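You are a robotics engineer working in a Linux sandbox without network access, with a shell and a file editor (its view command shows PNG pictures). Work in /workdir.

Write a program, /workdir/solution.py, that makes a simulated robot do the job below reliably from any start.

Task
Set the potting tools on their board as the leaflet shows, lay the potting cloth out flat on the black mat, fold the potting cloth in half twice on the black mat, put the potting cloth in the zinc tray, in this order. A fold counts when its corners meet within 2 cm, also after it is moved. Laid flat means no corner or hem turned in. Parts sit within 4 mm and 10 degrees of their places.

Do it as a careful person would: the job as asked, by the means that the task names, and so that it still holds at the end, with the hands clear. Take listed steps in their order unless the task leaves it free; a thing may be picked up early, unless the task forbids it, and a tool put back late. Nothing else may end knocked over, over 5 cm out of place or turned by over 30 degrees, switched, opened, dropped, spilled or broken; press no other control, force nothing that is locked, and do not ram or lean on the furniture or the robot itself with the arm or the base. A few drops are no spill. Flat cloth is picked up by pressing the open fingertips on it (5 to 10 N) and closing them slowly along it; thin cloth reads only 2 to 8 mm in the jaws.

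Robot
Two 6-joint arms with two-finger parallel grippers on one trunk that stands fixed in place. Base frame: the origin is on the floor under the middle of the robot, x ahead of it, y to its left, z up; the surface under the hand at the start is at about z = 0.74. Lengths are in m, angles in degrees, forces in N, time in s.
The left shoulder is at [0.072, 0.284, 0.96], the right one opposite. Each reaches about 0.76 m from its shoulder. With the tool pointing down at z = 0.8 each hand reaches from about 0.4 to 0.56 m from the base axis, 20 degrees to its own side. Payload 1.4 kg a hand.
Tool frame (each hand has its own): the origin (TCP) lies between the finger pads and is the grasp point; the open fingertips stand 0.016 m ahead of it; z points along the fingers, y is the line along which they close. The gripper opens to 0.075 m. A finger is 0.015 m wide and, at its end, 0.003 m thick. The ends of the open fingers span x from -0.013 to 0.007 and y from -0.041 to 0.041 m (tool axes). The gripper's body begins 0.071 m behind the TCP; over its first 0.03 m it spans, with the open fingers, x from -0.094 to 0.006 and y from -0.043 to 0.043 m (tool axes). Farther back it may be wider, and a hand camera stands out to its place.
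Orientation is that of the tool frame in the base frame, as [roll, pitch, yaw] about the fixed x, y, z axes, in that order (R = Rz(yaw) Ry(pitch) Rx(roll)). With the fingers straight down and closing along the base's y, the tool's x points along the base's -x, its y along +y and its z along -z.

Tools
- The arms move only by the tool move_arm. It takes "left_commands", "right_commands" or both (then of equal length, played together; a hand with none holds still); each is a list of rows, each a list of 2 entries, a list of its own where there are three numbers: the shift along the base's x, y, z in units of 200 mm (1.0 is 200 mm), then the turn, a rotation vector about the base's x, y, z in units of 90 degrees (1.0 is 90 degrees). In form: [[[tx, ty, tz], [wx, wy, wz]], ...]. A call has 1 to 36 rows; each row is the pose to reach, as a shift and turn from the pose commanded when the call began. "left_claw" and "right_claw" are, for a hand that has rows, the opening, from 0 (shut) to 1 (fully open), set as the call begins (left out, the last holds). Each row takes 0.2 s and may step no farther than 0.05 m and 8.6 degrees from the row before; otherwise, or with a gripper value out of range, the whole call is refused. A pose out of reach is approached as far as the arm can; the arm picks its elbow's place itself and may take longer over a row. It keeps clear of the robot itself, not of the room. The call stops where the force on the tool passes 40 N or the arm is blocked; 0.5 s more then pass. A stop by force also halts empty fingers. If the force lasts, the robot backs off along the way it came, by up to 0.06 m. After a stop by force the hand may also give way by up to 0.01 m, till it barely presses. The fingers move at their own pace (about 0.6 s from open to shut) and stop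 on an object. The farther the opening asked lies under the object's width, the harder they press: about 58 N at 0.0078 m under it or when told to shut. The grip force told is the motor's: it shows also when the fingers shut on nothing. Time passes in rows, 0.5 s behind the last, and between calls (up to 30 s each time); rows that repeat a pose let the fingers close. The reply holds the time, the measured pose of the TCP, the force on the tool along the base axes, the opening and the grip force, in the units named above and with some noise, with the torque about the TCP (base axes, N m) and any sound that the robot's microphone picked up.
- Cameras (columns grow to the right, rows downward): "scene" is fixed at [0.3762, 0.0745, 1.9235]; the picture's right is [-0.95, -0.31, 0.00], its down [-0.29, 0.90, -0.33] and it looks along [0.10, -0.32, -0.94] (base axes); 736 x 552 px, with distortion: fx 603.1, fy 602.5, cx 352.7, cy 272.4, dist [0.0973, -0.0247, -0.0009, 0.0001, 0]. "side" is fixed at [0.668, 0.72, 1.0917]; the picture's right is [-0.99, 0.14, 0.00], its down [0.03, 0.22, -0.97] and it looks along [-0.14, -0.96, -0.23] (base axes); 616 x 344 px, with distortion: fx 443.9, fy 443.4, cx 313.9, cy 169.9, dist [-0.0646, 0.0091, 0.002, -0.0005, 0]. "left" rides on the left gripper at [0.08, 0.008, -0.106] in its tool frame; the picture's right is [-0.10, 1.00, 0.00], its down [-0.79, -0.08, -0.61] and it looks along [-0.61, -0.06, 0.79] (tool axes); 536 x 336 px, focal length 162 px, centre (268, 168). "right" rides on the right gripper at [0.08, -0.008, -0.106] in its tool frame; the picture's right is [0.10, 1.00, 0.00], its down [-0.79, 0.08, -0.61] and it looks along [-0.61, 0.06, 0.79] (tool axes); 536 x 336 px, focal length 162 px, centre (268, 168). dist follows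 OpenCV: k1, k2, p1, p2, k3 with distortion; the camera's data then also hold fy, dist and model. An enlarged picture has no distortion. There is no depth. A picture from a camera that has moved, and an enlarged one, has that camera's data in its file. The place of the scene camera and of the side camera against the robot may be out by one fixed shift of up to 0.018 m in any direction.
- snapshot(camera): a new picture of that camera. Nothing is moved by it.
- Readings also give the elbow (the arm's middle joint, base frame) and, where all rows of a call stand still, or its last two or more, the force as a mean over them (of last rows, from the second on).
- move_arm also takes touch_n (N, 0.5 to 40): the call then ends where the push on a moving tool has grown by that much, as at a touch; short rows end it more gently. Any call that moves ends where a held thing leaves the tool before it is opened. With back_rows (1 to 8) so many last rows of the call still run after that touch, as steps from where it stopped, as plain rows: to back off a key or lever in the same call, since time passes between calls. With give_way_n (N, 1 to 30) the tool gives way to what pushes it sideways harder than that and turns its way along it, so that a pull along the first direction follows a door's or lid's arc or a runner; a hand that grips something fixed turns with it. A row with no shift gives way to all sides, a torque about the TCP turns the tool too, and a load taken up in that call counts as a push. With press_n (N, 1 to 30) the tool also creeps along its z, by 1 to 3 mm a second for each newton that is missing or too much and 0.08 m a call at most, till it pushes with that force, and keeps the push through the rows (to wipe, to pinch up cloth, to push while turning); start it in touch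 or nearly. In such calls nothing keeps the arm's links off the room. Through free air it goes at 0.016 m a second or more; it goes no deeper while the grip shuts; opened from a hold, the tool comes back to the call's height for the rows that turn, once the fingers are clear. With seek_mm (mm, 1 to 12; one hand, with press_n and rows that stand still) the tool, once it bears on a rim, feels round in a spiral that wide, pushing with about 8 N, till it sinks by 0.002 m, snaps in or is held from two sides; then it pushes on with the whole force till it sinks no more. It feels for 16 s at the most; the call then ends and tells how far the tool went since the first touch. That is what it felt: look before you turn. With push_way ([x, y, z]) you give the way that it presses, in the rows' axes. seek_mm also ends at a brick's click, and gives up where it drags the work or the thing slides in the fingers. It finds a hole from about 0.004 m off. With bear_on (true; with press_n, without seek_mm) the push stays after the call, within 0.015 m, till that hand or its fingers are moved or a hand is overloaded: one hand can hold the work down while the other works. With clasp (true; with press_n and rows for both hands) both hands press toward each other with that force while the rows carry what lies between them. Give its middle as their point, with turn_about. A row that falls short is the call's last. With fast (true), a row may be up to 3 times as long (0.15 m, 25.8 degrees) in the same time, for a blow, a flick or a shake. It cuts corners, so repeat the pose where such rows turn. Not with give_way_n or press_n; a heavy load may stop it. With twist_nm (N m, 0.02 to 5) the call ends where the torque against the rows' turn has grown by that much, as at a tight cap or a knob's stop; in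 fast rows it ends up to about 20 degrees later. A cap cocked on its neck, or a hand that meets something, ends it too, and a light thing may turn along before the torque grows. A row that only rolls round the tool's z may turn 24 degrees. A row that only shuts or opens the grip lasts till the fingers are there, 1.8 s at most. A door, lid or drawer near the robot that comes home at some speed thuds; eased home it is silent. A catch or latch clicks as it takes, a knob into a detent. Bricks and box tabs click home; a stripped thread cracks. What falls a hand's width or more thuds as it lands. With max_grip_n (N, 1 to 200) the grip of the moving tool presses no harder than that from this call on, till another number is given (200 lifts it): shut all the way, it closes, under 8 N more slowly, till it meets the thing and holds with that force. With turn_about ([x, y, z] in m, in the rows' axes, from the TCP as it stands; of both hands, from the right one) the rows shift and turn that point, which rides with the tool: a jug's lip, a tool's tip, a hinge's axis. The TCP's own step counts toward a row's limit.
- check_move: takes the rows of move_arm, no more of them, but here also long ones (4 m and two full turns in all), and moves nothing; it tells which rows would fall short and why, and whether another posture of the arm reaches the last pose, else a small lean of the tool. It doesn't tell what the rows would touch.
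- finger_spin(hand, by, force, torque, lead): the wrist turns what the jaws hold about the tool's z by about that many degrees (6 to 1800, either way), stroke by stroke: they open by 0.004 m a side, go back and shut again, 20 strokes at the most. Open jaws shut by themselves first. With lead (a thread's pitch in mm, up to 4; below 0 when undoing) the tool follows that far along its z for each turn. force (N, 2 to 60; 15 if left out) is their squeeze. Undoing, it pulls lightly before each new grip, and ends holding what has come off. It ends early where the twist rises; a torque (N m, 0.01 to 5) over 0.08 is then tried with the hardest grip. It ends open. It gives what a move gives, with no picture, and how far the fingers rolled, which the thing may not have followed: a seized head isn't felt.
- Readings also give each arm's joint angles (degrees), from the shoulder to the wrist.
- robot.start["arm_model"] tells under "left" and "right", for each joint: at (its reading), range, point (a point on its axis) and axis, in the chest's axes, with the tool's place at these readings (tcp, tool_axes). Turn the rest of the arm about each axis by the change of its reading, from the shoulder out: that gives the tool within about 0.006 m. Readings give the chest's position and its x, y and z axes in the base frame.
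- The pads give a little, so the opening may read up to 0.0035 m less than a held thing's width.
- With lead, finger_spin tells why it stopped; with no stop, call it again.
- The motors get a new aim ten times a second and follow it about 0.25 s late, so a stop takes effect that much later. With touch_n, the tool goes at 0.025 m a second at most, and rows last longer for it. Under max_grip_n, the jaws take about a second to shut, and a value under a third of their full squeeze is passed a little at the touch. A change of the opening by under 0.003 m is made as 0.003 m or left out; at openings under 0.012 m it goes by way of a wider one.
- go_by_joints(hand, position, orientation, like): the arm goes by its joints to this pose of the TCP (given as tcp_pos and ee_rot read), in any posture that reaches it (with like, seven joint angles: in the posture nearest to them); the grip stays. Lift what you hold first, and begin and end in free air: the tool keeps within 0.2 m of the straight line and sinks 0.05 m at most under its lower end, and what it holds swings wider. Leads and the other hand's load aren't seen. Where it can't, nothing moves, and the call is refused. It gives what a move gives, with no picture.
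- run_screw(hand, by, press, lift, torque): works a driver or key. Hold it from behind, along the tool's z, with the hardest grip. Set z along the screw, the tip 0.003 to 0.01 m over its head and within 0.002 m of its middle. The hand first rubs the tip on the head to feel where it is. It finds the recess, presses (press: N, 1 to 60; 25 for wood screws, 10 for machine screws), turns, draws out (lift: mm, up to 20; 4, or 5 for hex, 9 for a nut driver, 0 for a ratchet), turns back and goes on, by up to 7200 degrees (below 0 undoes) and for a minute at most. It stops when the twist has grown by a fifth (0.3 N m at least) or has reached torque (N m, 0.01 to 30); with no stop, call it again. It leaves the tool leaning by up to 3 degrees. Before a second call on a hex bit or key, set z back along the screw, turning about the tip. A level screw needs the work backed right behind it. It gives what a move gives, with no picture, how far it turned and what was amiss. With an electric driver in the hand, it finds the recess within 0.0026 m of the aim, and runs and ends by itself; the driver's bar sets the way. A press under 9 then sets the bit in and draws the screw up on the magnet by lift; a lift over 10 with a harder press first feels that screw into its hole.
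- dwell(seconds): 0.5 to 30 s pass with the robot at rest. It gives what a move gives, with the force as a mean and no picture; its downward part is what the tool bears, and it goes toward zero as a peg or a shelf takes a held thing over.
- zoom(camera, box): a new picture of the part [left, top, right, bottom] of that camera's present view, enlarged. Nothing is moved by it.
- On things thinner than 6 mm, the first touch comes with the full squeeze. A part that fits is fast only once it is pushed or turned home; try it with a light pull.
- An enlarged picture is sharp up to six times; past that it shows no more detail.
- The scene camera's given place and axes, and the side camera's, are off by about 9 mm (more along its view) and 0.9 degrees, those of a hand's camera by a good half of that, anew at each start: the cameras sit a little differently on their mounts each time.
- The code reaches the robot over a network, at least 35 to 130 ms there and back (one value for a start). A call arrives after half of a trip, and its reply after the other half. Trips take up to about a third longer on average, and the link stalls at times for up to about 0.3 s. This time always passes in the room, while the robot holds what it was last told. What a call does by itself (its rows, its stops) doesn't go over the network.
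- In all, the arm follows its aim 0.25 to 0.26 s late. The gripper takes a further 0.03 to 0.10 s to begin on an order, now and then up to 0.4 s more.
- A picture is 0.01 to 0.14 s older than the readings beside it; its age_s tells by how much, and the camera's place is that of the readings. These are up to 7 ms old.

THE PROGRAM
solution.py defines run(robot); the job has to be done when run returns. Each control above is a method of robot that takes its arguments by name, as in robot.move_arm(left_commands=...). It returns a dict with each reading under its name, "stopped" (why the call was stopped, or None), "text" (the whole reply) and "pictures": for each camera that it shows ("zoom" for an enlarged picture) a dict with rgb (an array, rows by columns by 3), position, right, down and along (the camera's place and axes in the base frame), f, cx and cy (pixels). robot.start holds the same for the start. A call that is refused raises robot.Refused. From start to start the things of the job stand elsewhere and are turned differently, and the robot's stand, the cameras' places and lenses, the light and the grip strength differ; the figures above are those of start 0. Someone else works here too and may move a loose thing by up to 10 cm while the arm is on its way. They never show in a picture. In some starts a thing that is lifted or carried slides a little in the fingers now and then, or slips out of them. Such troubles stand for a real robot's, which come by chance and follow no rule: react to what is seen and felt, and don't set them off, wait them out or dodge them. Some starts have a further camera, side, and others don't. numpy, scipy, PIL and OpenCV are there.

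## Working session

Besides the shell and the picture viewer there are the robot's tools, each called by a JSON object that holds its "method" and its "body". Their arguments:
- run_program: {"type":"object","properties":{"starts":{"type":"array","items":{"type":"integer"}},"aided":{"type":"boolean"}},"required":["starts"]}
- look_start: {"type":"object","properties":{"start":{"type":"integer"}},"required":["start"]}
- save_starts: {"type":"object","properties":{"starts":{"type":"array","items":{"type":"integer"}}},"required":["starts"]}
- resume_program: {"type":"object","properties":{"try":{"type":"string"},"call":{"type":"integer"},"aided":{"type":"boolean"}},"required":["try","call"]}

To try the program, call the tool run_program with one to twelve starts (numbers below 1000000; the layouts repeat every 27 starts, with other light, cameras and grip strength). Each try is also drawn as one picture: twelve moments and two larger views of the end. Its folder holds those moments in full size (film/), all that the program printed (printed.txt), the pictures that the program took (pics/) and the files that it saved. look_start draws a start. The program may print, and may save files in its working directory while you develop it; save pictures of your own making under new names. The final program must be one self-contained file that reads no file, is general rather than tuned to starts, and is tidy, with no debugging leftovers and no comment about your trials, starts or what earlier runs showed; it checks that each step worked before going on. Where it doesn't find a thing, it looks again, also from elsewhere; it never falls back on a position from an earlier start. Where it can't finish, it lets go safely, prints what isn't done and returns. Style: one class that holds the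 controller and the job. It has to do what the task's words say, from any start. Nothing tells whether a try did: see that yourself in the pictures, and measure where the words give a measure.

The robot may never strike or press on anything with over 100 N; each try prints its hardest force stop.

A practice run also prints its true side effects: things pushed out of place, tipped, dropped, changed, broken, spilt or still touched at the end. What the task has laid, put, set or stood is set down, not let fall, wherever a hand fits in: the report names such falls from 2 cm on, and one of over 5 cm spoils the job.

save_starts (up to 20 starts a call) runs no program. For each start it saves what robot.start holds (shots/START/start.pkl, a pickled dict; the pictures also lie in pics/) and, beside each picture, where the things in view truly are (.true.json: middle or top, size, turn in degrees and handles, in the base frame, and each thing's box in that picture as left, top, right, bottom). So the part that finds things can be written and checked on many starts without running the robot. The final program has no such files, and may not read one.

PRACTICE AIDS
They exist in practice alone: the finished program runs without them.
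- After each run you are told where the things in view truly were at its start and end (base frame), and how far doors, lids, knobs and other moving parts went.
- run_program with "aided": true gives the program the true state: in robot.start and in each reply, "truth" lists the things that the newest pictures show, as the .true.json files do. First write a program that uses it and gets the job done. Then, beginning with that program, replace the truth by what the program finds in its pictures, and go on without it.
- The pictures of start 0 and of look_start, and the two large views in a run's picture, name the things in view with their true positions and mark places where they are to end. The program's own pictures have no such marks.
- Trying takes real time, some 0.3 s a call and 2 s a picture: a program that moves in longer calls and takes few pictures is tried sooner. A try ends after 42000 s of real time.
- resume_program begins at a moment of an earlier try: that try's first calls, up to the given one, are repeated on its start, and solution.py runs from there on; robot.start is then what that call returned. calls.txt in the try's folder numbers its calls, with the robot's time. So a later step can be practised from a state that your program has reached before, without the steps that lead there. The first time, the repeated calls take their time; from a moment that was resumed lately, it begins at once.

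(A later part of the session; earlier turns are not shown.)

```bash
cd /workdir && grep -n "MAT_HALF\s*[,=]\|TRAY_HALF\s*[,=]\|TABLE_Z.*=" src/b_vision.py | head; ./sh.sh runs/035_start1 | sed -n '/fold1/,$p' | cut -c1-260; cat src/m_room.py
```

```text
210:TABLE_Z, MAT_Z, TRAY_Z, BOARD_Z = 0.74, 0.742, 0.7445, 0.7608
211:MAT_HALF = np.array([0.225, 0.225])
212:TRAY_HALF, TRAY_RIM = np.array([0.16, 0.145]), 0.012
217:MAT_EDGES = [edge(*box_outline((0, 0), MAT_HALF, 0.008), "mat", "table")]
   fold1 (88, 50, array([0.394, 0.059]), 48, array([1.7, 1.9, 5.8]))
   shift left [-3.6  1.9] 0.99 known 0.70
   shift right [ 0.6 -4.4] 0.99 known 0.74
   laid {'03': [-5, -4, 3], '12': [-21, -19, -1]}
FOLD 009_fold1 share 0.502 {'03': [-5, -4, 3], '12': [-23, -18, -2]} top 0.772 t 1212 n 718
CHECKPOINT fold1 call 719 clock 1214.2
   top-bottom along way 11.2
   way [-0.67 -0.74]
FOLD 010_stroked share 0.503 {'03': [-5, -4, 3], '12': [-23, -18, -2]} top 0.772 t 1232 n 731
   fold2 2.2602191751126592 (-42, array([ 0.052, -0.047,  0.005]))
   shift left [-9.4 -3.4] 0.87 known 0.82
   shift right [3.4 5.4] 0.97 known 0.83
   laid {'01': [23, -9, 1], '02': [18, -17, 1], '03': [-2, -3, 5], '12': [-5, -8, 0], '13': [-25, 6, 4], '23': [-20, 14, 4]}
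FOLD 013_fold2 share 0.259 {'01': [23, -10, 1], '02': [18, -18, 1], '03': [-3, -1, 4], '12': [-5, -8, 0], '13': [-26, 9, 3], '23': [-21, 17, 3]} top 0.784 t 1280 n 756
CHECKPOINT fold2 call 757 clock 1282.0
   packet 0.9770287662061234 (['right'], -57)
   shift right [-4.4  7.9] 0.63 known 0.79
   laid {'01': [9, 5, 10], '02': [-19, -9, -12], '03': [-11, 11, -2], '12': [-28, -14, -22], '13': [-20, 6, -12], '23': [8, 20, 10]}
   laid {'01': [16, -4, 0], '02': [-22, -5, 2], '03': [-2, 6, 4], '12': [-38, -1, 2], '13': [-18, 10, 4], '23': [20, 11, 2]}
FOLD 015_carried share 0.249 {'01': [16, -4, 0], '02': [-22, -5, 2], '03': [-1, 7, 4], '12': [-38, -1, 2], '13': [-17, 11, 4], '23': [21, 12, 2]} top 0.79 t 1322 n 784
   packet 1.122125640017905 (['right'], 0)
   shift right [-6.6 -7.6] 0.69 known 0.81
   laid {'01': [1, 1, 19], '02': [-3, -4, -16], '03': [-17, 16, 4], '12': [-4, -5, -35], '13': [-18, 15, -15], '23': [-14, 20, 20]}
   laid {'01': [12, -17, -1], '02': [-9, 6, -1], '03': [2, 2, 4], '12': [-21, 23, 0], '13': [-10, 19, 5], '23': [11, -4, 5]}
FOLD 017_carried share 0.212 {'01': [12, -18, -2], '02': [-8, 5, -1], '03': [2, 2, 3], '12': [-20, 23, 1], '13': [-10, 20, 5], '23': [10, -3, 4]} top 0.788 t 1365 n 806
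   packet 0.9831847773367933 (['right'], -2)
   shift right [1.6 1.4] 0.93 known 0.83
   laid {'01': [-14, -38, 6], '02': [-40, -19, 6], '12': [-26, 19, 0]}
   laid {'12': [-71, -28, 0], '13': [-14, 8, 2], '23': [57, 36, 2]}
FOLD 019_carried share 0.249 {'12': [-73, -16, -1], '13': [-11, 38, 3], '23': [62, 54, 4]} top 0.82 t 1408 n 830
   drag tray right [18. 33.  0.] cost 1.0
   rim 0.0027 [-1.6 -3.7 -2.5]
   shove left [ 23. -43.   0.] cost 1.0 lean 22 share 0.90 146
RETURN True ([431.0, 451.0], -148.0) ([521.0, -321.0], -103.0)
END ['[ 1.4 -2.1  1.2] -0 tilt 0', '[ 1.  -1.3  1.2] 7 tilt 0', '[ 0.7 -1.2  1.2] 2 tilt 0', '[2.2 0.8 0.7] 1 tilt 0', '[ 1.9 -2.5  0.2] -0 tilt 0', '[ 0.1 -2.6 -3.8] -0 tilt 45', '[ 1.9 -0.   0.2] -0

    # ------------------------------------------------------------ making room on the mat

    def intrusion(self, T, half):
        """How far the board or the tray, at this pose, reaches onto the mat from its side."""
        P = apply(inverse(self.table_frame()) @ T, box_outline((0, 0), half, 0.005)[0])
        return MAT_HALF[1] - (np.sign(P[:, 1].mean()) * P[np.abs(P[:, 0]) < MAT_HALF[0] - 0.01, 1]).min(initial=1)

    def off_table(self, T, half):
        """How far the board or the tray, at this pose, is from standing safely on the table, in sight and clear of the leaflet."""
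        x, y, _ = apply(inverse(self.table_frame()), T[:3, 3])
        outline, scene = apply(T, box_outline((0, 0), half, 0.02)[0]), moved_camera(self.scene, self.scene_pose)
        leaflet = distance_to(self.furniture()["leaflet"][0], outline).min()
        return max(0.0, -0.15 - x, abs(y) - 0.6, 0.01 - leaflet) + 0.1 * max(0.85 - in_view(scene, project(scene, outline)).mean(), 0)

    def haul(self, hand, start, by):
        """Moves the tool on against a load, with the motors leading by as much as the joints trail; tells whether it got there."""
        lead, count = np.zeros(6), math.ceil(norm(by) / 0.012)
        for s in np.minimum(np.arange(1, count + 4) / count, 1):
            goal = shifted(start, s * np.asarray(by))
            q = self.angles_for(hand, goal)[0]
            stopped, miss = self.play({hand: [q + lead]}), norm(pose_change(self.where(hand), goal)[0])
            if stopped or miss > 0.04 or (s == 1 and miss < 0.003):
                break
            lead += 0.7 * (q - self.motor_angles(hand) - self.errors[hand][6:12] * self.sense[hand])
        log('   haul', hand, np.round(np.asarray(by) * 1e3), 'miss %.1f' % (miss * 1e3), np.degrees(lead).round(1), self.reading[hand + '_ft_force'])  # DEV
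        return miss < 0.006

    def plan_shove(self, by, aside=0.0):
        """How shut fingers push the board by a shift, along a line through its middle or a little aside of that."""
        way, best = unit(by), NS(cost=math.inf, by=by)
        local = way @ self.board[:3, :2]
        k = np.argmax(np.abs(local) / BOARD_HALF)
        normal, depth = self.board[:3, k] * np.sign(local[k]), BOARD_HALF[k] / abs(local[k])
        if abs(local[k]) < 0.88 or abs(aside - depth * local[1 - k]) > BOARD_HALF[1 - k] - 0.025:
            return best
        point, balls = lift_to(self.board[:3, 3] - depth * way + aside * self.board[:3, 1 - k], MAT_Z + 0.006), hand_balls(0.0)
        for hand in HANDS:
            T = tip_poses(turn(heading(point - SHOULDER[hand]) * UP) @ STANCES, point)
            T = T[T[:, 2, 2] < -0.55]
            centres = placed(T, balls[:, :3]) - point
            ahead = np.where(centres[..., 2] + point[2] < BOARD_Z + 0.4 * balls[:, 3], centres @ normal + balls[:, 3], -1)
            contact = centres[np.arange(len(T)), ahead.argmax(1)] + balls[ahead.argmax(1), 3:] * normal
            T[:, :2, 3] -= (contact + SHOVE_RUN * way)[:, :2]
            slack, room = self.pose_quality(hand, np.concatenate([T, pose(p=0.06 * UP) @ T, pose(p=SHOVE_RUN * way) @ T]), 0.0,
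                                            ("table", "board", "heap", OTHER[hand]))
            slack = np.minimum(slack.reshape(3, -1).min(0), self.angles_for(hand, pose(p=by + 0.02 * way) @ T)[1])
            room = room.reshape(3, -1).min(0)
            cost = (1 + T[:, 2, 2] + 40 * ahead.max(1) + 4 * np.maximum(0.25 - slack, 0) + 60 * np.maximum(0.03 - room, 0)
                    + 3 * (1 - abs(local[k])) + 60 * abs(aside) + 50 * ((slack < 0.04) | (room < 0.012)))
            if cost.min() < best.cost:
                best = NS(cost=float(cost.min()), hand=hand, pose=T[cost.argmin()], by=by)
        return best

    def shove(self, plan):
        hand = plan.hand
        self.travel(hand, shifted(plan.pose, 0.07 * UP), 0.0, still=3)
        fit = self.fit_board(self.picture("scene"), self.board, [1e-5, 1e-5, 0.03, 0.01, 0.01, 1e-5], (6, 3, 2))
        log('   shove', hand, np.round(plan.by * 1e3), 'cost %.1f' % plan.cost, 'lean %.0f' % np.degrees(np.arccos(-plan.pose[2, 2])), 'share %.2f' % fit.share, fit.good)  # DEV
        if fit.share > 0.5 and not self.follow({hand: [plan.pose]}, 0.015):
            self.haul(hand, plan.pose, plan.by + SHOVE_RUN * unit(plan.by))
            self.regain_aim(hand)
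        back = shifted(self.where(hand), -0.012 * unit(plan.by))
        self.follow({hand: [back, shifted(back, 0.07 * UP)]}, 0.02, still=0)
        self.park()
        self.track_furniture(self.picture("scene"), ours=True)

    def plan_board_return(self):
        """The easiest push that brings the board back to about where it stood."""
        back = self.strayed("board")
        ends = [0.028 * np.r_[direction(heading(back) + a), 0] for a in np.radians(np.arange(105, 256, 25))]
        for asides in ((0.0,), (0.0, 0.025, -0.025)):
            plan = min((self.plan_shove(back + end, aside) for end in ends for aside in asides), key=lambda p: p.cost + 5 * norm(p.by))
            if plan.cost < 2:
                break
        return plan

    def plan_board_aside(self):
        """The best push of the empty board off the mat: a short one, or one that can be undone when it is full."""
        board, poses, options = self.board, self.poses, []

        def unfit(T):
            seats = np.array([(T @ item.seat)[:3, 3] for item in KIT])
            reach = np.linalg.norm((seats - SHOULDER["left"])[:, :2], axis=1) - [0.62 if item.upright else 0.65 for item in KIT]
            cramped = 0.08 - distance_to(solid(pose(p=PLATFORM[0]), PLATFORM[1] + UP), seats).min()
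            return 30 * max(self.intrusion(T, BOARD_HALF) - 0.015, 0) + 100 * self.off_table(T, BOARD_HALF) + 60 * max(*reach, cramped, 0)

        for a, length in itertools.product(np.radians(np.arange(-60, 61, 7.5)), np.arange(0.018, 0.16, 0.0075)):
            by = length * np.r_[direction(heading(self.table_frame()[:, 1]) + a), 0]
            far = norm((shifted(board, by) - self.homes["board"])[:2, 3]) > STRAY
            if not far or self.intrusion(shifted(board, by), BOARD_HALF) > 0.008:
                options.append((unfit(shifted(board, by)) + 4 * length + 0.3 * far, far, by))
        for _, far, by in sorted((o for o in options if o[0] < unfit(board) - 0.2), key=lambda o: o[0]):
            plan = self.plan_shove(by)
            if plan.cost < 50 and far:
                self.board = shifted(board, by + 0.01 * unit(by))
                self.poses = {item.name: self.board @ item.seat for item in KIT}
                plan.cost += 50 * (self.plan_board_return().cost > 1.9)
                self.board, self.poses = board, poses
            if plan.cost < 50:
                return plan
        return None

    def clear_board(self):
        for _ in range(3):
            plan = self.plan_board_aside()
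            if plan is None:
                break
            self.shove(plan)

    def drag_tray(self, by):
        """Takes the tray by the rim that faces the mat, lifts that over the mat's edge and draws the tray by a shift."""
        options = []
        for hand, (k, sign), aside in itertools.product(HANDS, itertools.product((0, 1), (1, -1)), (0, 0.03, -0.03, 0.07, -0.07)):
            normal = sign * self.tray[:3, k]
            if normal @ self.table_frame()[:3, 1] > 0.45:
                point = self.tray[:3, 3] + normal * (TRAY_HALF[k] - 0.002) + aside * self.tray[:3, 1 - k]
                T, cost = self.pinch_options(hand, point, heading(normal), RIM_GAP, 0.0, [pose(p=by)], TRAY_Z + 0.003)
                options.append((cost.min() + 12 * abs(aside) + 6 * (1 - abs(normal @ unit(by))), hand, T[cost.argmin()]))
        cost, hand, T = min(options, key=lambda o: o[0])
        log('   drag tray', hand, np.round(by * 1e3), 'cost %.1f' % cost)  # DEV
        if cost < 50:
            self.travel(hand, shifted(T, 0.06 * UP), RIM_GAP, still=3)
            if norm((find_tray(self.picture("scene"), self.tray)[0] - self.tray)[:2, 3]) < 0.02 and not self.follow({hand: [T]}, 0.012):
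                self.settle(hand, T, 0.002, 2)
                self.work_jaws([hand], 0, 2, max_grip_n=45)
                log('   rim', self.gap(hand), np.round((self.where(hand) - T)[:3, 3] * 1e3, 1))  # DEV
                if 0.001 < self.gap(hand) < 0.008:
                    start = self.where(hand)
                    self.haul(hand, start, 0.008 * UP)
                    self.haul(hand, shifted(start, 0.008 * UP), by)
                    self.follow({hand: [shifted(self.where(hand), -0.008 * UP)]}, 0.005, free=False)
            self.let_go([hand], RIM_GAP)
        self.park()
        self.track_furniture(self.picture("scene"), ours=True)

    def clear_tray(self):
        """Draws the empty tray away until the cloth has room between it and the board."""
        F = self.table_frame()
        for _ in range(3):
            wanted = min(-0.015, 0.02 - self.intrusion(self.board, BOARD_HALF) - 0.03)
            if self.intrusion(self.tray, TRAY_HALF) < wanted + 0.025:
                break
            shifts = [length * sign * self.tray[:3, k] for k, sign in itertools.product((0, 1), (1, -1)) for length in np.arange(0.02, 0.2, 0.01)
                      if sign * self.tray[:3, k] @ F[:3, 1] < -0.45]
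            self.drag_tray(min(shifts, key=lambda by: 5 * max(self.intrusion(shifted(self.tray, by), TRAY_HALF) - wanted, 0)
                               + norm(by) + 20 * self.off_table(shifted(self.tray, by), TRAY_HALF)))

    def strayed(self, name):
        return (self.homes[name] - getattr(self, name))[:3, 3] * [1, 1, 0]

    def return_furniture(self):
        """Puts tray and board back where they stood; tells whether both are there."""
        for _ in range(4):
            if norm(self.strayed("tray")) > STRAY - 0.012:
                self.drag_tray(self.strayed("tray"))
        for _ in range(5):
            plan = norm(self.strayed("board")) > STRAY + 0.004 and self.plan_board_return()
            if plan and plan.cost < 50:
                self.shove(plan)
        return max(norm(self.strayed(name)) for name in self.homes) < 0.05
```

```bash
cd /workdir && cat exp/m1.py | head -30; cat mk.sh sh.sh; cat > exp/q1.py <<'EOF'
def hv(j,h,p,tag,**more):
    v=j.look_at_cloth(h,p,.14)
    if v: keepv(j,v,tag,hand=h,T=j.where(h),cam=j.where(h)@true_mount(h,j.errors[h]),gap=j.gap(h),**more)
def trial(j,v,k,s,gap):
    C=squareness(v).corners
    a=C[k]+(C[(k+1)%4]-C[k])*s; b=C[k-1]+(C[k-2]-C[k-1])*s
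    u=unit(a-b);pts={'left':inset_point(v,a,-u,HEM_INSET),'right':inset_point(v,b,u,HEM_INSET)}
    poses,c=j.pinch_pair(pts,heading(across(u)),gap)
    if c>=50: log('no plan',s,gap);return
    ref=keepv(j,v,'ref');log('TRIAL',ref,'s %.4f gap %.3f cost %.1f'%(s,gap,c),'t %.0f n %d'%(j.reading['clock'],j.robot.n))
    for h,T in poses.items(): j.travel(h,shifted(T,.06*UP),gap,still=2)
    sh={h:j.cloth_shift(h,v,pts[h]) for h in HANDS}
    poses={h:shifted(T,lift_to(np.zeros(2) if sh[h] is None else sh[h],0.)) for h,T in poses.items()}
    more=lambda h:dict(ref=ref,point=pts[h],aim=poses[h],s=s,k=k,g0=gap,way=unit(C[(k+1)%4]-C[k]))
    j.touch_down(poses,gap,7,.0018)
    for h in HANDS: hv(j,h,pts[h],'down',**more(h))
    for grip in (6,25): j.work_jaws(poses,0,max_grip_n=grip,**j.push(poses,7))
    for h in HANDS: hv(j,h,pts[h],'shut',**more(h))
    low={h:j.where(h) for h in HANDS}
    j.follow({h:[shifted(j.where(h),.012*UP)] for h in poses},.015)
    for h in HANDS: hv(j,h,pts[h],'lift',**more(h))
    log('   gaps',j.gap('left'),j.gap('right'))
    j.follow({h:[low[h]] for h in HANDS},.008,free=False)
    j.work_jaws(poses,0,2,**j.push(poses,3))
    for g in np.linspace(0,gap,4)[1:]: j.work_jaws(poses,g,1,**j.push(poses,3))
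    j.follow({h:[shifted(j.where(h),.07*UP)] for h in HANDS},.025,still=0)
def run(robot):
    j=restore(robot)
    for n,off,gap in ((0,0,.06),(2,0,.05),(-2,5,.06),(4,5,.05),(-4,-5,.06),(1,-5,.05),(-1,10,.06),(3,10,.05),(-3,0,.07),(0,0,.05)):
        v=j.cloth_in_sight();st=squareness(v);log('flaw %.0f'%(st.flaw*1e3),np.round(st.short*1e3),tshort(j))
        if st.flaw>.01: v,_=j.smooth(v);st=squareness(v)
        C=st.corners;k=int(np.argmax([(C[i]+C[(i+1)%4])[1] for i in range(4)]))
        guarded(trial,j,v,k,.5+(n*.0235+off*1e-3)/.376,gap)
    v=j.cloth_in_sight();st=squareness(v);log('flaw %.0f'%(st.flaw*1e3),np.round(st.short*1e3),tshort(j));times(j)
EOF
./mk.sh clib ilib plib q1 && python -c "import ast;ast.parse(open('solution.py').read())"
```

```text
def run(robot):
    j=PottingJob(Counted(robot));rng=np.random.default_rng(0);out=[]
    j.park()
    j.play({h:j.swing(h,solve_arm(h,pose(hand_axes(0.0),[.4,.22*SIDE[h],.93]))[0]) for h in HANDS},still=3)
    O={h:tool_pose(h,j.aim[h]) for h in HANDS};t0=time.time()
    while len(out)<400 and time.time()-t0<300:
        c=np.r_[rng.uniform(.25,.6),rng.uniform(-.1,.25),rng.choice([MAT_Z,MAT_Z,rng.uniform(.75,1.1)])];th=math.radians(rng.uniform(10,170));u=np.r_[direction(th),0]
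        R={h:hand_axes(th+rng.choice([0,math.pi])+rng.choice([0,0,rng.uniform(-1.5,1.5)]),math.radians(rng.uniform(-28,45))) for h in HANDS}
        ws=np.arange(.36,.08,-.008)
        P={h:tip_poses(np.tile(R[h],(len(ws),1,1)),c+SIDE[h]*ws[:,None]*u/2) for h in HANDS}
        sl=np.minimum(*[solve_arm(h,P[h])[1] for h in HANDS]);ap=j.arms_apart(P,.075)
        ok=(sl>.08)&(ap<.11)&(ap>-.03)
        if ok.sum()<8 or ap[ok][0]<.085 or ap[ok][-1]>0 or np.ptp(np.nonzero(ok)[0])!=ok.sum()-1: continue
        rows={h+'_commands':[(pose_change(O[h],T)/ROW_UNITS[:,None]).tolist() for T in P[h][ok]] for h in HANDS}
        try: r=robot.check_move(**rows)
        except robot.Refused as e: log('refused',e);continue
        out.append(dict(P={h:P[h][ok] for h in HANDS},ap=ap[ok],text=r['text']))
        if len(out)<4: log(np.round(ap[ok]*1e3),r['text'][:900])
    pickle.dump(out,open('chk.pkl','wb'));log(len(out),time.time()-t0)
    Q={'left':[30.3, 52.1, 86.1, 37.6, 105.5, -93.3],'right':[41.3, 41.1, 112.6, -12.7, 83.2, -11.1]}
    for h in HANDS:
        j.play({h:j.swing(h,solve_arm(h,shifted(tool_pose(h,np.radians(Q[h])),.15*UP))[0])},still=3);log(h,j.reading['text'][:700])
    j.play({h:[solve_arm(h,shifted(tool_pose(h,np.radians(Q[h])),.12*UP))[0]] for h in HANDS},still=3);log(j.reading['text'][:900],list(j.reading))
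    frame(j.picture('side').rgb);frame(j.picture('scene').rgb)
#!/bin/bash
cd /workdir; cat src/[a-y]_*.py exp/devhead.py $(for n in "$@"; do echo exp/$n.py; done) > solution.py
#!/bin/bash
# cloth part of a dev log
cut -c1-200 $1/dev.txt | grep -v "^   pinch\|^   stroke\|board share\|tray score\|^   moved\|^   flip\|haul\|^END.*TRUE\|^real" | awk '/TOOLS/{f=1} f||/BOARD|shove|calib|CRASH|stop/'
```

{"method": "resume_program", "body": {"try": "035_start1", "call": 690, "aided": true}}

```text
start 1: the program ran to its end; ended at 2334 s after 750 calls; force stops 0; side effects: none; picture: runs/037_start1/film.png
truly, at the start (base frame, m): tool board middle [0.442, 0.427, 0.751], turned -147.0 degrees; red mini spade middle [0.462, -0.362, 0.753], turned -13.0 degrees; yellow mini rake middle [0.497, -0.204, 0.754], turned -13.0 degrees; blue mini brush middle [0.448, -0.414, 0.753], turned -13.0 degrees; purple mini dibber middle [0.484, -0.256, 0.753], turned -13.0 degrees; white mini fork middle [0.474, -0.309, 0.753], turned -13.0 degrees; squeeze bottle middle [0.593, -0.374, 0.807], turned -103.0 degrees; air blower middle [0.576, -0.446, 0.8], turned -103.0 degrees; sealed powder tub middle [0.609, -0.302, 0.767], turned -103.0 degrees; twine spool middle [0.625, -0.23, 0.769], turned -103.0 degrees; potting cloth middle [0.44, 0.089, 0.764], its own corners [[0.339, 0.162, 0.743], [0.428, 0.092, 0.743], [0.546, 0.012, 0.743], [0.366, 0.131, 0.77]], 20% lying open; black mat top [0.436, 0.1, 0.742], turned -90.0 degrees; kit tray top [0.518, -0.319, 0.744], turned -103.0 degrees; zinc tray middle [0.518, -0.319, 0.748], turned -103.0 degrees
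truly, at the end (base frame, m): tool board middle [0.406, 0.495, 0.751], turned -148.0 degrees; red mini spade middle [0.332, 0.625, 0.763], turned -148.0 degrees; yellow mini rake middle [0.355, 0.591, 0.765], turned -148.0 degrees; blue mini brush middle [0.375, 0.557, 0.764], turned -148.0 degrees; purple mini dibber middle [0.396, 0.527, 0.764], turned -148.0 degrees; white mini fork middle [0.415, 0.489, 0.764], turned -148.0 degrees; squeeze bottle middle [0.514, 0.404, 0.813], turned -146.0 degrees; air blower middle [0.444, 0.359, 0.806], turned -146.0 degrees; sealed powder tub middle [0.478, 0.462, 0.773], turned -147.0 degrees; twine spool middle [0.407, 0.416, 0.774], turned -146.0 degrees; potting cloth middle [0.439, 0.085, 0.745], its own corners [[0.603, 0.275, 0.743], [0.606, -0.098, 0.743], [0.275, -0.104, 0.743], [0.272, 0.27, 0.745]], 92% lying open; black mat top [0.436, 0.1, 0.742], turned -90.0 degrees; kit tray top [0.505, -0.358, 0.744], turned -103.0 degrees
```

{"method": "resume_program", "body": {"try": "035_start9", "call": 857, "aided": true}}

```text
start 9: the program ran to its end; ended at 2234 s after 562 calls; force stops 0; side effects: none; picture: runs/038_start9/film.png
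truly, at the start (base frame, m): tool board middle [0.521, 0.43, 0.752], turned 169.0 degrees; red mini spade middle [0.52, -0.365, 0.753], turned 73.0 degrees; yellow mini rake middle [0.365, -0.318, 0.754], turned 73.0 degrees; blue mini brush middle [0.571, -0.383, 0.753], turned 73.0 degrees; purple mini dibber middle [0.416, -0.334, 0.753], turned 73.0 degrees; white mini fork middle [0.469, -0.349, 0.753], turned 73.0 degrees; squeeze bottle middle [0.543, -0.236, 0.807], turned -17.0 degrees; air blower middle [0.613, -0.258, 0.8], turned -17.0 degrees; sealed powder tub middle [0.472, -0.214, 0.767], turned -17.0 degrees; twine spool middle [0.401, -0.191, 0.769], turned -17.0 degrees; potting cloth middle [0.445, 0.136, 0.766], its own corners [[0.351, 0.218, 0.743], [0.434, 0.151, 0.743], [0.53, 0.026, 0.744], [0.39, 0.205, 0.759]], 19% lying open; black mat top [0.486, 0.15, 0.742], turned -90.0 degrees; kit tray top [0.482, -0.306, 0.744], turned -17.0 degrees; zinc tray middle [0.482, -0.306, 0.748], turned -17.0 degrees
truly, at the end (base frame, m): tool board middle [0.526, 0.541, 0.751], turned 175.0 degrees; red mini spade middle [0.547, 0.691, 0.763], turned 175.0 degrees; yellow mini rake middle [0.544, 0.65, 0.765], turned 175.0 degrees; blue mini brush middle [0.542, 0.608, 0.764], turned 174.0 degrees; purple mini dibber middle [0.536, 0.57, 0.764], turned 173.0 degrees; white mini fork middle [0.53, 0.529, 0.764], turned 175.0 degrees; squeeze bottle middle [0.557, 0.402, 0.813], turned 176.0 degrees; air blower middle [0.473, 0.41, 0.806], turned 175.0 degrees; sealed powder tub middle [0.561, 0.471, 0.773], turned 175.0 degrees; twine spool middle [0.479, 0.477, 0.774], turned 174.0 degrees; potting cloth middle [0.493, 0.126, 0.745], its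 own corners [[0.656, -0.062, 0.743], [0.324, -0.059, 0.745], [0.33, 0.316, 0.743], [0.659, 0.311, 0.743]], 90% lying open; black mat top [0.486, 0.15, 0.742], turned -90.0 degrees; kit tray top [0.482, -0.306, 0.744], turned -17.0 degrees
```

```bash
cd /workdir; ls -la --time-style=full-iso runs/037_start1/dev.txt runs/038_start9/dev.txt; for d in runs/037_start1 runs/038_start9; do grep -v "^   shift\|^   stroke\|board share\|tray score\|^SMOOTH" $d/dev.txt | cut -c1-150; grep -c "^   stroke" $d/dev.txt; done
```

```text
-rw-r--r-- 1 agent agent 13016 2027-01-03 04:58:52.550746213 +0000 runs/037_start1/dev.txt
-rw-r--r-- 1 agent agent  9494 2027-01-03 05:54:16.810905133 +0000 runs/038_start9/dev.txt
restored /workdir/runs/035_start1/ck_690.pkl 0.0003999999999999704
flaw 5 [ 4. -3.  5.  5.] open 0.99 tshort [8, 2, 5, 6] z [1, 1, 1, 3]
TRIAL 000_ref s 0.5000 gap 0.060 cost 0.1 t 1146 n 692
   gaps 0.0027 0.0025
flaw 42 [24.  5. 42.  7.] open 0.91 tshort [46, 8, 26, 9] z [1, 1, 1, 3]
TRIAL 015_ref s 0.6250 gap 0.050 cost 0.1 t 1307 n 796
   gaps 0.002 0.0021
flaw 47 [33. -3. 47.  3.] open 0.91 tshort [50, 1, 34, 5] z [1, 1, 1, 3]
TRIAL 027_ref s 0.3883 gap 0.060 cost 0.1 t 1407 n 859
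   gaps 0.0027 0.0025
flaw 31 [24.  2. 31. -2.] open 0.94 tshort [35, 5, 26, 2] z [1, 1, 1, 3]
TRIAL 038_ref s 0.7633 gap 0.050 cost 0.0 t 1489 n 908
   again {'left': array([-2.2, -0.1,  0. ])}
   gaps 0.0027 0.0027
flaw 21 [21. -2. 19.  5.] open 0.96 tshort [23, 1, 21, 7] z [1, 1, 1, 3]
TRIAL 053_ref s 0.2367 gap 0.060 cost 0.0 t 1649 n 1011
   again {'left': array([2.6, 0.2, 0. ])}
   gaps 0.0027 0.0024
flaw 26 [26.  4. 25. -1.] open 0.94 tshort [28, 7, 26, 2] z [1, 1, 1, 3]
TRIAL 065_ref s 0.5492 gap 0.050 cost 0.0 t 1756 n 1075
   again {'left': array([ 4. , -0.6,  0. ])}
   again {'left': array([-3.2,  1. ,  0. ])}
   gaps 0.0027 0.0025
flaw 46 [45. -2. 46.  1.] open 0.90 tshort [48, 1, 46, 3] z [1, 1, 1, 3]
TRIAL 078_ref s 0.4641 gap 0.060 cost 0.2 t 1875 n 1149
   gaps 0.0027 0.0025
flaw 47 [47. -1. 41. -1.] open 0.91 tshort [45, 2, 49, 2] z [1, 1, 1, 3]
TRIAL 093_ref s 0.7141 gap 0.050 cost 0.0 t 2024 n 1246
   gaps 0.0027 0.0025
flaw 31 [22. -2. 31.  4.] open 0.94 tshort [35, 1, 22, 7] z [1, 1, 1, 3]
TRIAL 105_ref s 0.3125 gap 0.070 cost 0.0 t 2116 n 1306
   gaps 0.0032 0.002
flaw 67 [67.  7. 64. -0.] open 0.84 tshort [72, 18, 67, 2] z [1, 1, 1, 3]
TRIAL 120_ref s 0.5000 gap 0.050 cost 0.2 t 2276 n 1404
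   gaps 0.0027 0.0025
flaw 45 [45. -0. 42. -1.] open 0.92 tshort [45, 3, 45, 2] z [1, 1, 1, 3]
real {'snapshot': 38, 'zoom': 106, 'go_by_joints': 205, 'move_arm': 800, 'move_armP': 829} cpu 31
30
restored /workdir/runs/035_start9/ck_857.pkl 0.0005236067977500092
flaw 5 [ 0.  5. -1. -4.] open 0.99 tshort [11, 2, 0, 3] z [1, 3, 1, 1]
TRIAL 000_ref s 0.5000 gap 0.060 cost 0.1 t 1396 n 859
   gaps 0.0026 0.0026
flaw 23 [23. 11. 16. -0.] open 0.93 tshort [15, 26, 4, 20] z [1, 2, 1, 1]
TRIAL 012_ref s 0.6250 gap 0.050 cost 0.2 t 1494 n 922
   gaps 0.0019 0.0022
flaw 30 [23.  5. 30. -1.] open 0.93 tshort [9, 26, 4, 34] z [1, 2, 1, 1]
TRIAL 024_ref s 0.3883 gap 0.060 cost 0.4 t 1586 n 982
   gaps 0.0026 0.0026
flaw 35 [35. 11. 23. -2.] open 0.91 tshort [14, 38, 2, 28] z [1, 3, 1, 1]
TRIAL 036_ref s 0.7633 gap 0.050 cost 0.0 t 1691 n 1046
   gaps 0.0026 0.0026
flaw 22 [17.  1. 22. -1.] open 0.95 tshort [3, 20, 4, 26] z [1, 2, 1, 1]
no plan 0.23670212765957444 0.06
flaw 5 [ 4.  5. -1. -2.] open 1.00 tshort [9, 6, 0, 5] z [1, 2, 1, 1]
TRIAL 048_ref s 0.5492 gap 0.050 cost 0.1 t 1780 n 1107
   gaps 0.0026 0.0026
flaw 43 [43. -2. 40.  0.] open 0.92 tshort [1, 46, 3, 46] z [1, 2, 1, 1]
TRIAL 062_ref s 0.4641 gap 0.060 cost 0.3 t 1914 n 1193
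   again {'left': array([ 7.2, -0.5,  0. ])}
   again {'left': array([-6.1,  0.7,  0. ])}
   gaps 0.0026 0.0022
flaw 50 [50. 11. 18. -1.] open 0.92 tshort [14, 53, 2, 21] z [1, 3, 1, 1]
TRIAL 074_ref s 0.7141 gap 0.050 cost 0.0 t 2009 n 1257
   gaps 0.0026 0.0026
flaw 35 [23. -1. 35.  6.] open 0.92 tshort [2, 26, 8, 40] z [1, 2, 1, 1]
TRIAL 086_ref s 0.3125 gap 0.070 cost 0.6 t 2091 n 1319
   again {'left': array([ 2.3, -1.1,  0. ]), 'right': array([-1.8, -0.6,  0. ])}
   gaps 0.0026 0.0026
flaw 32 [32.  1. 31. -3.] open 0.92 tshort [4, 36, 1, 36] z [1, 3, 1, 1]
TRIAL 098_ref s 0.5000 gap 0.050 cost 0.1 t 2186 n 1382
   again {'left': array([ 2.3, -0.4,  0. ])}
   gaps 0.0026 0.0026
flaw 43 [40. -0. 43. -3.] open 0.90 tshort [3, 44, 1, 47] z [1, 3, 1, 1]
real {'snapshot': 26, 'zoom': 69, 'go_by_joints': 145, 'move_arm': 555, 'move_armP': 538} cpu 24
18
```

```bash
cd /workdir && cat > t50.py <<'EOF'
exec(open('dev.py').read());exec(open('vl.py').read())
import glob
def side_shift(near,ref,c,w,inward,side,lo=.045,hi=.12):
    # material coordinate (along w, in ref) of cloth now lying at c+side*s*w, minus that place
    s=np.arange(lo,hi,.001)*side; t=np.arange(0.0,.07,.001)
    G=c+s[None,:,None]*w+t[:,None,None]*inward
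    red=plan_sample(near,near.red,G);ok=(plan_sample(near,near.unknown,G)==0)&(plan_sample(near,near.depth,G)>.003)
    if ok.mean()<.2: return np.nan,0,ok.mean()
    a=(red*ok).sum(0)/np.maximum(ok.sum(0),1);use=ok.sum(0)>15
    ds=np.arange(-.012,.046,.0005);sc=[]
    for d in ds:
        b=(plan_sample(ref,ref.red,G+side*d*w)*ok).sum(0)/np.maximum(ok.sum(0),1)
        sc.append(np.corrcoef(a[use],b[use])[0,1])
    return ds,np.array(sc),ok.mean()
for run in sys.argv[1:]:
  rows={}
  for f in sorted(glob.glob(run+'/v_*.pkl')):
    tag=f.split('_')[-1][:-4]
    if tag not in('down','shut','lift'): continue
    V=vload(f);d=V.d;ref=vload(run+'/v_%s.pkl'%d['ref']);h=d['hand']
    c=apply(d['T'],FINGERTIP)[:2];w=d['way'];inward=unit(ref.middle-d['point']);inward=across(w)*np.sign(across(w)@inward)
    out=[]
    for side in(1,-1):
        ds,sc,k=side_shift(V,ref,c,w,inward,side)
        lim=(ds<.012) if tag=='down' else (ds>.002)
        i=np.argmax(np.where(lim,sc,-1));out.append((ds[i]*1e3,sc[i]))
    # material centre held relative to aimed point
    m=(c-d['point'])@w*1e3+(out[0][0]-out[1][0])/2
    # truth: hem displacement
    C0=ref.C[:,:2];near=np.argsort(np.linalg.norm(C0+ref.off-d['point'],axis=1)-0*C0[:,0]) 
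    idx=np.argsort((C0-C0.mean(0))@inward)[:2];idx=idx[np.argsort(-C0[idx]@w)]
    mv=(V.C[idx,:2]-C0[idx])@w*1e3*[-1,1]
    rows.setdefault((d['ref'],h),['%s %-5s s*16=%.2f g%.0f'%(d['ref'][:3],h,d['s']*16,d['g0']*1e3)]).append('%s: %4.1f %4.1f (%.2f) m %5.1f [%3.0f %3.0f]'%(tag[0],out[0][0],out[1][0],min(out[0][1],out[1][1]),m,*mv))
  for r in rows.values(): print(' | '.join(r))
EOF
python t50.py runs/037_start1 runs/038_start9
```

```text
Traceback (most recent call last):
  File "/workdir/t50.py", line 26, in <module>
    i=np.argmax(np.where(lim,sc,-1));out.append((ds[i]*1e3,sc[i]))
                                                 ~~^^^
TypeError: 'float' object is not subscriptable
```

```bash
cd /workdir && sed -i 's/if ok.mean()<.2: return np.nan,0,ok.mean()/if ok.mean()<.1: return np.zeros(1)+.005,np.zeros(1),ok.mean()/' t50.py && python t50.py runs/037_start1 runs/038_start9 2>&1 | cut -c1-170; python vv.py 4 330 runs/037_start1/v_00[3-8]*.pkl runs/037_start1/v_009*.pkl runs/037_start1/v_02[0-3]*
```

```text
000 left  s*16=8.00 g60 | d:  5.0  5.5 (0.00) m   2.9 [ -0   0] | s:  5.0 27.5 (0.00) m  -5.8 [ 20  23] | l:  5.0 25.5 (0.00) m  -4.8 [ 20  23]
000 right s*16=8.00 g60 | d:  5.0  5.0 (0.00) m  -0.3 [ -0   0] | s:  5.0 26.5 (0.00) m  -9.2 [ 20  21] | l: 19.0  5.0 (0.00) m   6.9 [ 19  21]
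015 left  s*16=10.00 g50 | d:  5.0  5.0 (0.00) m   6.9 [ -0   0] | s:  5.0 29.5 (0.00) m  -4.6 [ 32  23] | l:  5.0 28.0 (0.00) m  -2.6 [ 27  23]
015 right s*16=10.00 g50 | d:  5.0  5.0 (0.00) m  -0.8 [ -0   0] | s: 17.5  5.0 (0.00) m   5.0 [ 15  29] | l: 15.5  5.0 (0.00) m   2.1 [ 15  33]
027 left  s*16=6.21 g60 | d:  5.0  5.0 (0.00) m   5.5 [ -0   0] | s:  5.0 29.0 (0.00) m  -2.7 [ 19  24] | l:  5.0 27.0 (0.00) m  -2.5 [ 19  24]
027 right s*16=6.21 g60 | d:  5.0  5.0 (0.00) m   0.6 [ -0  -0] | s:  5.0 25.5 (0.00) m  -7.4 [ 23  20] | l:  5.0 22.5 (0.00) m  -6.0 [ 23  20]
038 left  s*16=12.21 g50 | d:  5.0  5.0 (0.00) m   4.4 [ -1   0] | s:  5.0 25.5 (0.00) m  -8.1 [ 19  15] | l: 13.5 23.5 (0.80) m  -5.3 [ 19  15]
038 right s*16=12.21 g50 | d:  5.0  5.0 (0.00) m  -1.7 [ -0   0] | s: 18.0  5.0 (0.00) m   4.3 [ 18  22] | l: 17.5  5.0 (0.00) m   2.5 [ 18  22]
053 left  s*16=3.79 g60 | d:  5.0  5.0 (0.00) m   5.5 [ -0   1] | s:  5.0 29.0 (0.00) m  -2.5 [ 18  24] | l:  5.0 26.0 (0.00) m  -1.1 [ 18  24]
053 right s*16=3.79 g60 | d:  5.0  5.0 (0.00) m   2.8 [ -0  -3] | s:  5.0 26.5 (0.00) m  -3.5 [ 17  21] | l:  5.0 23.0 (0.00) m  -0.4 [ 17  20]
065 left  s*16=8.79 g50 | d: -4.5  5.0 (0.91) m   0.8 [  1   0] | s:  5.0 28.5 (0.00) m  -5.0 [ 20  23] | l: 13.0 27.0 (0.86) m  -0.2 [ 20  23]
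065 right s*16=8.79 g50 | d:  5.0  5.0 (0.00) m  -0.4 [  1   0] | s:  5.0 26.5 (0.00) m -10.0 [ 22  24] | l:  5.0 24.0 (0.00) m  -7.7 [ 22  24]
078 left  s*16=7.43 g60 | d: -5.0  5.5 (0.96) m  -1.9 [ -0   0] | s:  5.0 30.5 (0.00) m  -8.5 [ 16  26] | l:  8.5 29.5 (0.92) m  -6.4 [ 16  26]
078 right s*16=7.43 g60 | d:  5.0  5.0 (0.00) m   0.9 [ -0   0] | s:  5.0 17.0 (0.00) m  -0.7 [ 23  18] | l:  5.0 14.0 (0.00) m  -0.3 [ 24  18]
093 left  s*16=11.43 g50 | d: -5.0  4.0 (0.98) m   0.7 [ -0   0] | s: 13.5 22.5 (0.99) m  -3.9 [ 20  17] | l: 15.0 22.0 (0.99) m  -4.7 [ 21  18]
093 right s*16=11.43 g50 | d:  5.0  5.0 (0.00) m  -0.6 [ -0   0] | s: 20.5  5.0 (0.00) m   4.9 [ 19  21] | l: 19.0  5.0 (0.00) m   3.9 [ 17  22]
105 left  s*16=5.00 g70 | d:  5.0  5.0 (0.00) m   4.2 [ -0   0] | s:  5.0 26.5 (0.00) m  -3.8 [ 32  81] | l:  5.0 27.0 (0.00) m  -3.5 [ 32  61]
105 right s*16=5.00 g70 | d:  5.0  5.0 (0.00) m  -0.7 [ -0   0] | s:  5.0 36.5 (0.00) m -14.5 [ 44  30] | l:  5.0 14.5 (0.00) m  -2.1 [ 44  10]
120 left  s*16=8.00 g50 | d: -5.5  6.0 (0.93) m  -1.4 [ -0   0] | s:  5.0 29.0 (0.00) m  -5.5 [ 18  22] | l: 12.0 27.0 (0.90) m  -2.0 [ 18  22]
120 right s*16=8.00 g50 | d:  5.0  5.0 (0.00) m  -0.2 [ -0   0] | s:  5.0 27.0 (0.00) m  -9.7 [ 20  23] | l:  5.0 23.0 (0.00) m  -8.1 [ 20  23]
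000 left  s*16=8.00 g60 | d:  5.0  5.0 (0.00) m  -1.1 [ -0   0] | s:  5.0 24.0 (0.00) m  -8.1 [ 19  25] | l:  5.0 22.0 (0.00) m  -7.0 [ 19  25]
000 right s*16=8.00 g60 | d:  5.0  5.0 (0.00) m   1.9 [ -0   0] | s:  5.0 27.5 (0.00) m  -7.5 [ 20  24] | l:  5.0 24.5 (0.00) m  -4.3 [ 20  24]
012 left  s*16=10.00 g50 | d:  2.0  0.5 (0.95) m  -0.4 [ -0   0] | s:  5.0 29.0 (0.00) m -10.0 [ 29  30] | l: 21.5 27.5 (0.82) m  -1.8 [ 27  30]
012 right s*16=10.00 g50 | d: -0.5  5.0 (0.00) m  -2.9 [ -0   0] | s: 13.5  5.0 (0.00) m   3.4 [ 14  26] | l:  5.0 28.0 (0.00) m -11.1 [ 12  26]
024 left  s*16=6.21 g60 | d:  5.0  1.5 (0.00) m   1.1 [ -0  -0] | s:  5.0 21.0 (0.00) m  -5.9 [ 22  21] | l: 24.5 18.5 (0.94) m   0.2 [ 25  21]
024 right s*16=6.21 g60 | d:  5.0  5.0 (0.00) m   0.3 [ -0   0] | s:  5.0 22.5 (0.00) m  -6.8 [ 21  19] | l:  5.0 19.0 (0.00) m  -3.9 [ 21  18]
036 left  s*16=12.21 g50 | d:  5.0  5.0 (0.00) m  -1.8 [ -1   0] | s: 17.5  5.0 (0.00) m   3.5 [ 17  19] | l: 15.0 20.0 (0.89) m  -3.9 [ 15  20]
036 right s*16=12.21 g50 | d:  5.0  5.0 (0.00) m   2.7 [ -0   0] | s:  5.0 23.0 (0.00) m  -8.5 [ 20  22] | l: 15.0  5.0 (0.00) m   4.3 [ 19  23]
048 left  s*16=8.79 g50 | d:  1.0  5.0 (0.00) m  -2.8 [ -0   0] | s:  5.0 22.0 (0.00) m  -7.3 [ 19  25] | l: 18.0 20.0 (0.93) m   0.2 [ 19  25]
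048 right s*16=8.79 g50 | d:  5.0  5.0 (0.00) m  -0.5 [ -0   0] | s:  5.0 22.0 (0.00) m  -6.5 [ 20  20] | l:  5.0 19.0 (0.00) m  -6.4 [ 20  20]
062 left  s*16=7.43 g60 | d:  1.5  1.0 (0.98) m  -0.3 [ -0   0] | s:  5.0 20.5 (0.00) m  -5.0 [ 29  18] | l:  5.0 18.5 (0.00) m  -5.9 [ 31  18]
062 right s*16=7.43 g60 | d:  5.0  5.0 (0.00) m   0.7 [ -0   0] | s:  5.0 32.0 (0.00) m -12.6 [ 27  31] | l:  5.0 27.5 (0.00) m -11.9 [ 24  30]
074 left  s*16=11.43 g50 | d:  5.0  5.0 (0.00) m   0.7 [ -0   0] | s: 40.0  5.0 (0.00) m  17.2 [ 45  23] | l: 36.0 20.5 (0.83) m   6.3 [ 39  24]
074 right s*16=11.43 g50 | d: -1.5  1.0 (0.92) m  -2.2 [ -0   0] | s: 17.5  5.0 (0.00) m   5.0 [ 16  17] | l:  5.0 21.0 (0.00) m  -9.2 [ 16  18]
086 left  s*16=5.00 g70 | d: -0.5  3.0 (0.90) m  -1.2 [ -1   5] | s: 15.0 27.5 (0.99) m  -2.6 [  8  31] | l: 10.5 25.5 (0.96) m  -2.3 [  8  31]
086 right s*16=5.00 g70 | d:  5.0  5.0 (0.00) m  -0.9 [ -0  -0] | s: 20.0  5.0 (0.00) m   6.6 [ 22  22] | l: 19.0 21.5 (0.96) m  -7.0 [ 22  21]
098 left  s*16=8.00 g50 | d:  1.5  1.0 (0.92) m  -1.3 [ -0   0] | s:  5.0 24.5 (0.00) m  -7.4 [ 18  25] | l: 16.5 22.0 (0.96) m   0.5 [ 18  25]
098 right s*16=8.00 g50 | d:  5.0  5.0 (0.00) m   1.6 [ -0   0] | s:  5.0 24.0 (0.00) m  -8.2 [ 22  19] | l:  5.0 20.0 (0.00) m  -6.9 [ 22  19]
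```

View /workdir/tmp/m.png

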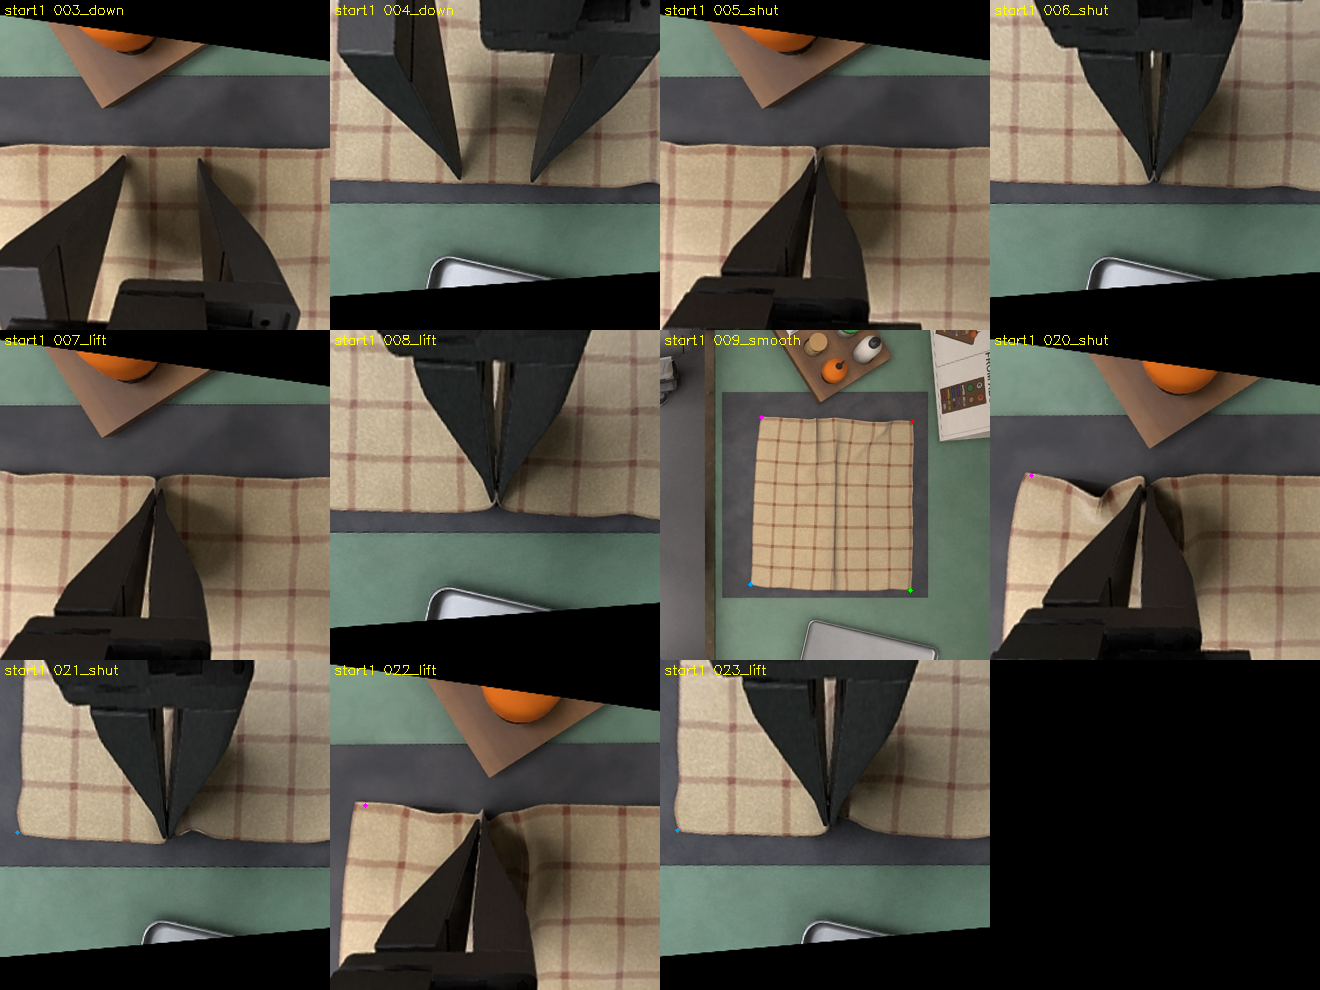

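```bash
cd /workdir
python - <<'EOF'
import pickle,glob
f=glob.glob('/workdir/runs/036*/chk.pkl')[0];o=pickle.load(open(f,'rb'))
seen=set()
import re
for x in o:
    k=re.sub(r'[-\d.]+','#',x['text'])[:60]
    if k not in seen and len(seen)<5: seen.add(k);print(x['text'][:420]);print('--')
EOF
tail -n 12 runs/036*/dev.txt | cut -c1-500 | grep -i "short\|stopped\|'clock'" | head; grep -n "def develop" -A14 src/b_vision.py; cat t43.py | head -40
```

```text
left hand would fall short: row 1, 2, 3, 4, 5, 6, 7, 8, 9, 10, 11 (row 1: the arm would meet the robot's body; short by 0.048 m and 4.0 degrees; another posture of the arm reaches the last pose)
--
every row is in reach
--
left hand would fall short: row 1, 2, 3, 4, 5, 6, 7, 8 (row 1: the arm would meet the robot's body; short by 0.034 m and 4.0 degrees; another posture of the arm reaches the last pose)
--
left hand would fall short: row 19 (row 19: the arm would meet the other arm; short by 0.004 m and 0.0 degrees; another posture of the arm reaches the last pose)
--
right hand would fall short: row 1, 2, 3, 4, 5, 6, 7, 8, 9, 10, 11, 12, 13, 14, 15, 16, 17, 18, 19, 20, 21, 22, 23, 24 (row 1: the arm would meet the robot's body; short by 0.059 m and 4.0 degrees; another posture of the arm reaches the last pose)
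--
chest axes: [[1.0, 0.0, 0.0], [0.0, 1.0, 0.0], [0.0, 0.0, 1.0]] ['stopped', 'text', 'clock', 'left_tcp_pos', 'left_ee_rot', 'left_ft_force', 'left_mean force', 'left_ft_torque', 'left_finger_gap', 'left_grip_force', 'left_joint angles', 'left_elbow', 'right_tcp_pos', 'right_ee_rot', 'right_ft_force', 'right_mean force', 'right_ft_torque', 'right_finger_gap', 'right_grip_force', 'right_joint angles', 'right_elbow', "left joints allow a turn about the tool's z of", "right joints allow a turn about
35:def develop(cam, gain):
36-    """Adds the balanced picture and its logarithmic colour coordinates to a camera."""
37-    raw = cv2.GaussianBlur(cam.rgb.astype(np.float32), (0, 0), 0.6)
38-    burnt = np.clip((raw.max(2, keepdims=True) - 235) / 20, 0, 1) * (raw.min(2, keepdims=True) > 225)
39-    cam.image = (raw * (gain * (1 - burnt) + gain.mean() * burnt)).astype(np.float32)
40-    logs = np.log(cam.image + 8)
41-    cam.tones = np.dstack([logs[..., 0] - logs[..., 1], logs[..., 2] - logs[..., 1], logs[..., 1]])
42-    cam.maps = {}
43-    return cam
44-
45-
46-def likeness(cam, colour):
47-    """How much each pixel has this colour (0 to 1); several colours may be joined by '+'."""
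48-    if colour not in cam.maps:
49-        if "+" in colour:
# offline smoke test of the cloth stages with the kinematic mock
exec(open('mock.py').read())
import traceback
for n in ('dev_smooth','dev_round','dev_near','dev_laid'): globals()[n]=lambda *a:0
def dev_follow(j,p): j.follow(p,.03)
def vload(f):
    v=pickle.load(open(f,'rb'));V=cloth_view(v['origin'],v['tones'].astype(np.float32),v['unk']);c=NS(rgb=v['rgb']);develop(c,colour_gain(v['rgb']))
    return np.clip(c.image,0,255).astype(np.uint8),V.mask,V
for i in map(int,sys.argv[1:]):
    j,t=mock_job(i);j.homes={'board':j.board,'tray':j.tray};j.track_furniture=lambda *a,**k:0;t0=time.time();paint(j)
    j.fit_board=lambda *a:NS(share=1,good=1);find_tray=lambda c,k:(k,1)
    p=j.plan_board_aside()
    if p: j.shove(p);j.board=shifted(j.board,p.by)
    j.poses={it.name:j.board@it.seat for it in KIT}
    old=j.drag_tray
    def dt(by): old(by);j.tray=shifted(j.tray,by)
    j.drag_tray=dt;j.clear_tray()
    rgb,m,V=vload('runs/022_start17/v_5.pkl');paint(j,rgb,m,(V.origin+.36-V.middle))
    v=j.cloth_in_sight();print(i,'share',v.share)
    if i==1:
        j.smooth(v)
        g=j.choose_grips(v,None,np.random.default_rng(0),.05);print(j.spread_once(v,g));j.park()
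        g=j.single_grip(v,np.random.default_rng(0));print(j.spread_once(v,g));j.park()
    p=j.fold_first(v);j.park()
    if p:
        X,Y=np.meshgrid(*[np.arange(720)*.001+o for o in V.origin]);c=V.middle
        paint(j,rgb,m*(np.abs(Y-c[1])<.094),p.middle-j.mat[:2,3]+turn([0,0,heading(p.u)])[:2,:2]@(V.origin+.36-V.middle),heading(p.u));v=j.cloth_in_sight()
        q=j.fold_second(v);j.park()
        if q:
            mid=np.mean(list(q.points.values()),0)+q.route[-1][:2]-q.way*.07
            paint(j,rgb,m*(np.abs(Y-c[1])<.094)*(np.abs(X-c[0])<.094),mid-j.mat[:2,3]+turn([0,0,heading(q.way)])[:2,:2]@(V.origin+.36-V.middle),heading(q.way));v=j.cloth_in_sight()
            j.carry_packet(v,v.middle+.09*(p.way+q.way),j.tray,TRAY_Z)
    print('  %.0fs'%(time.time()-t0),j.robot.far)
```

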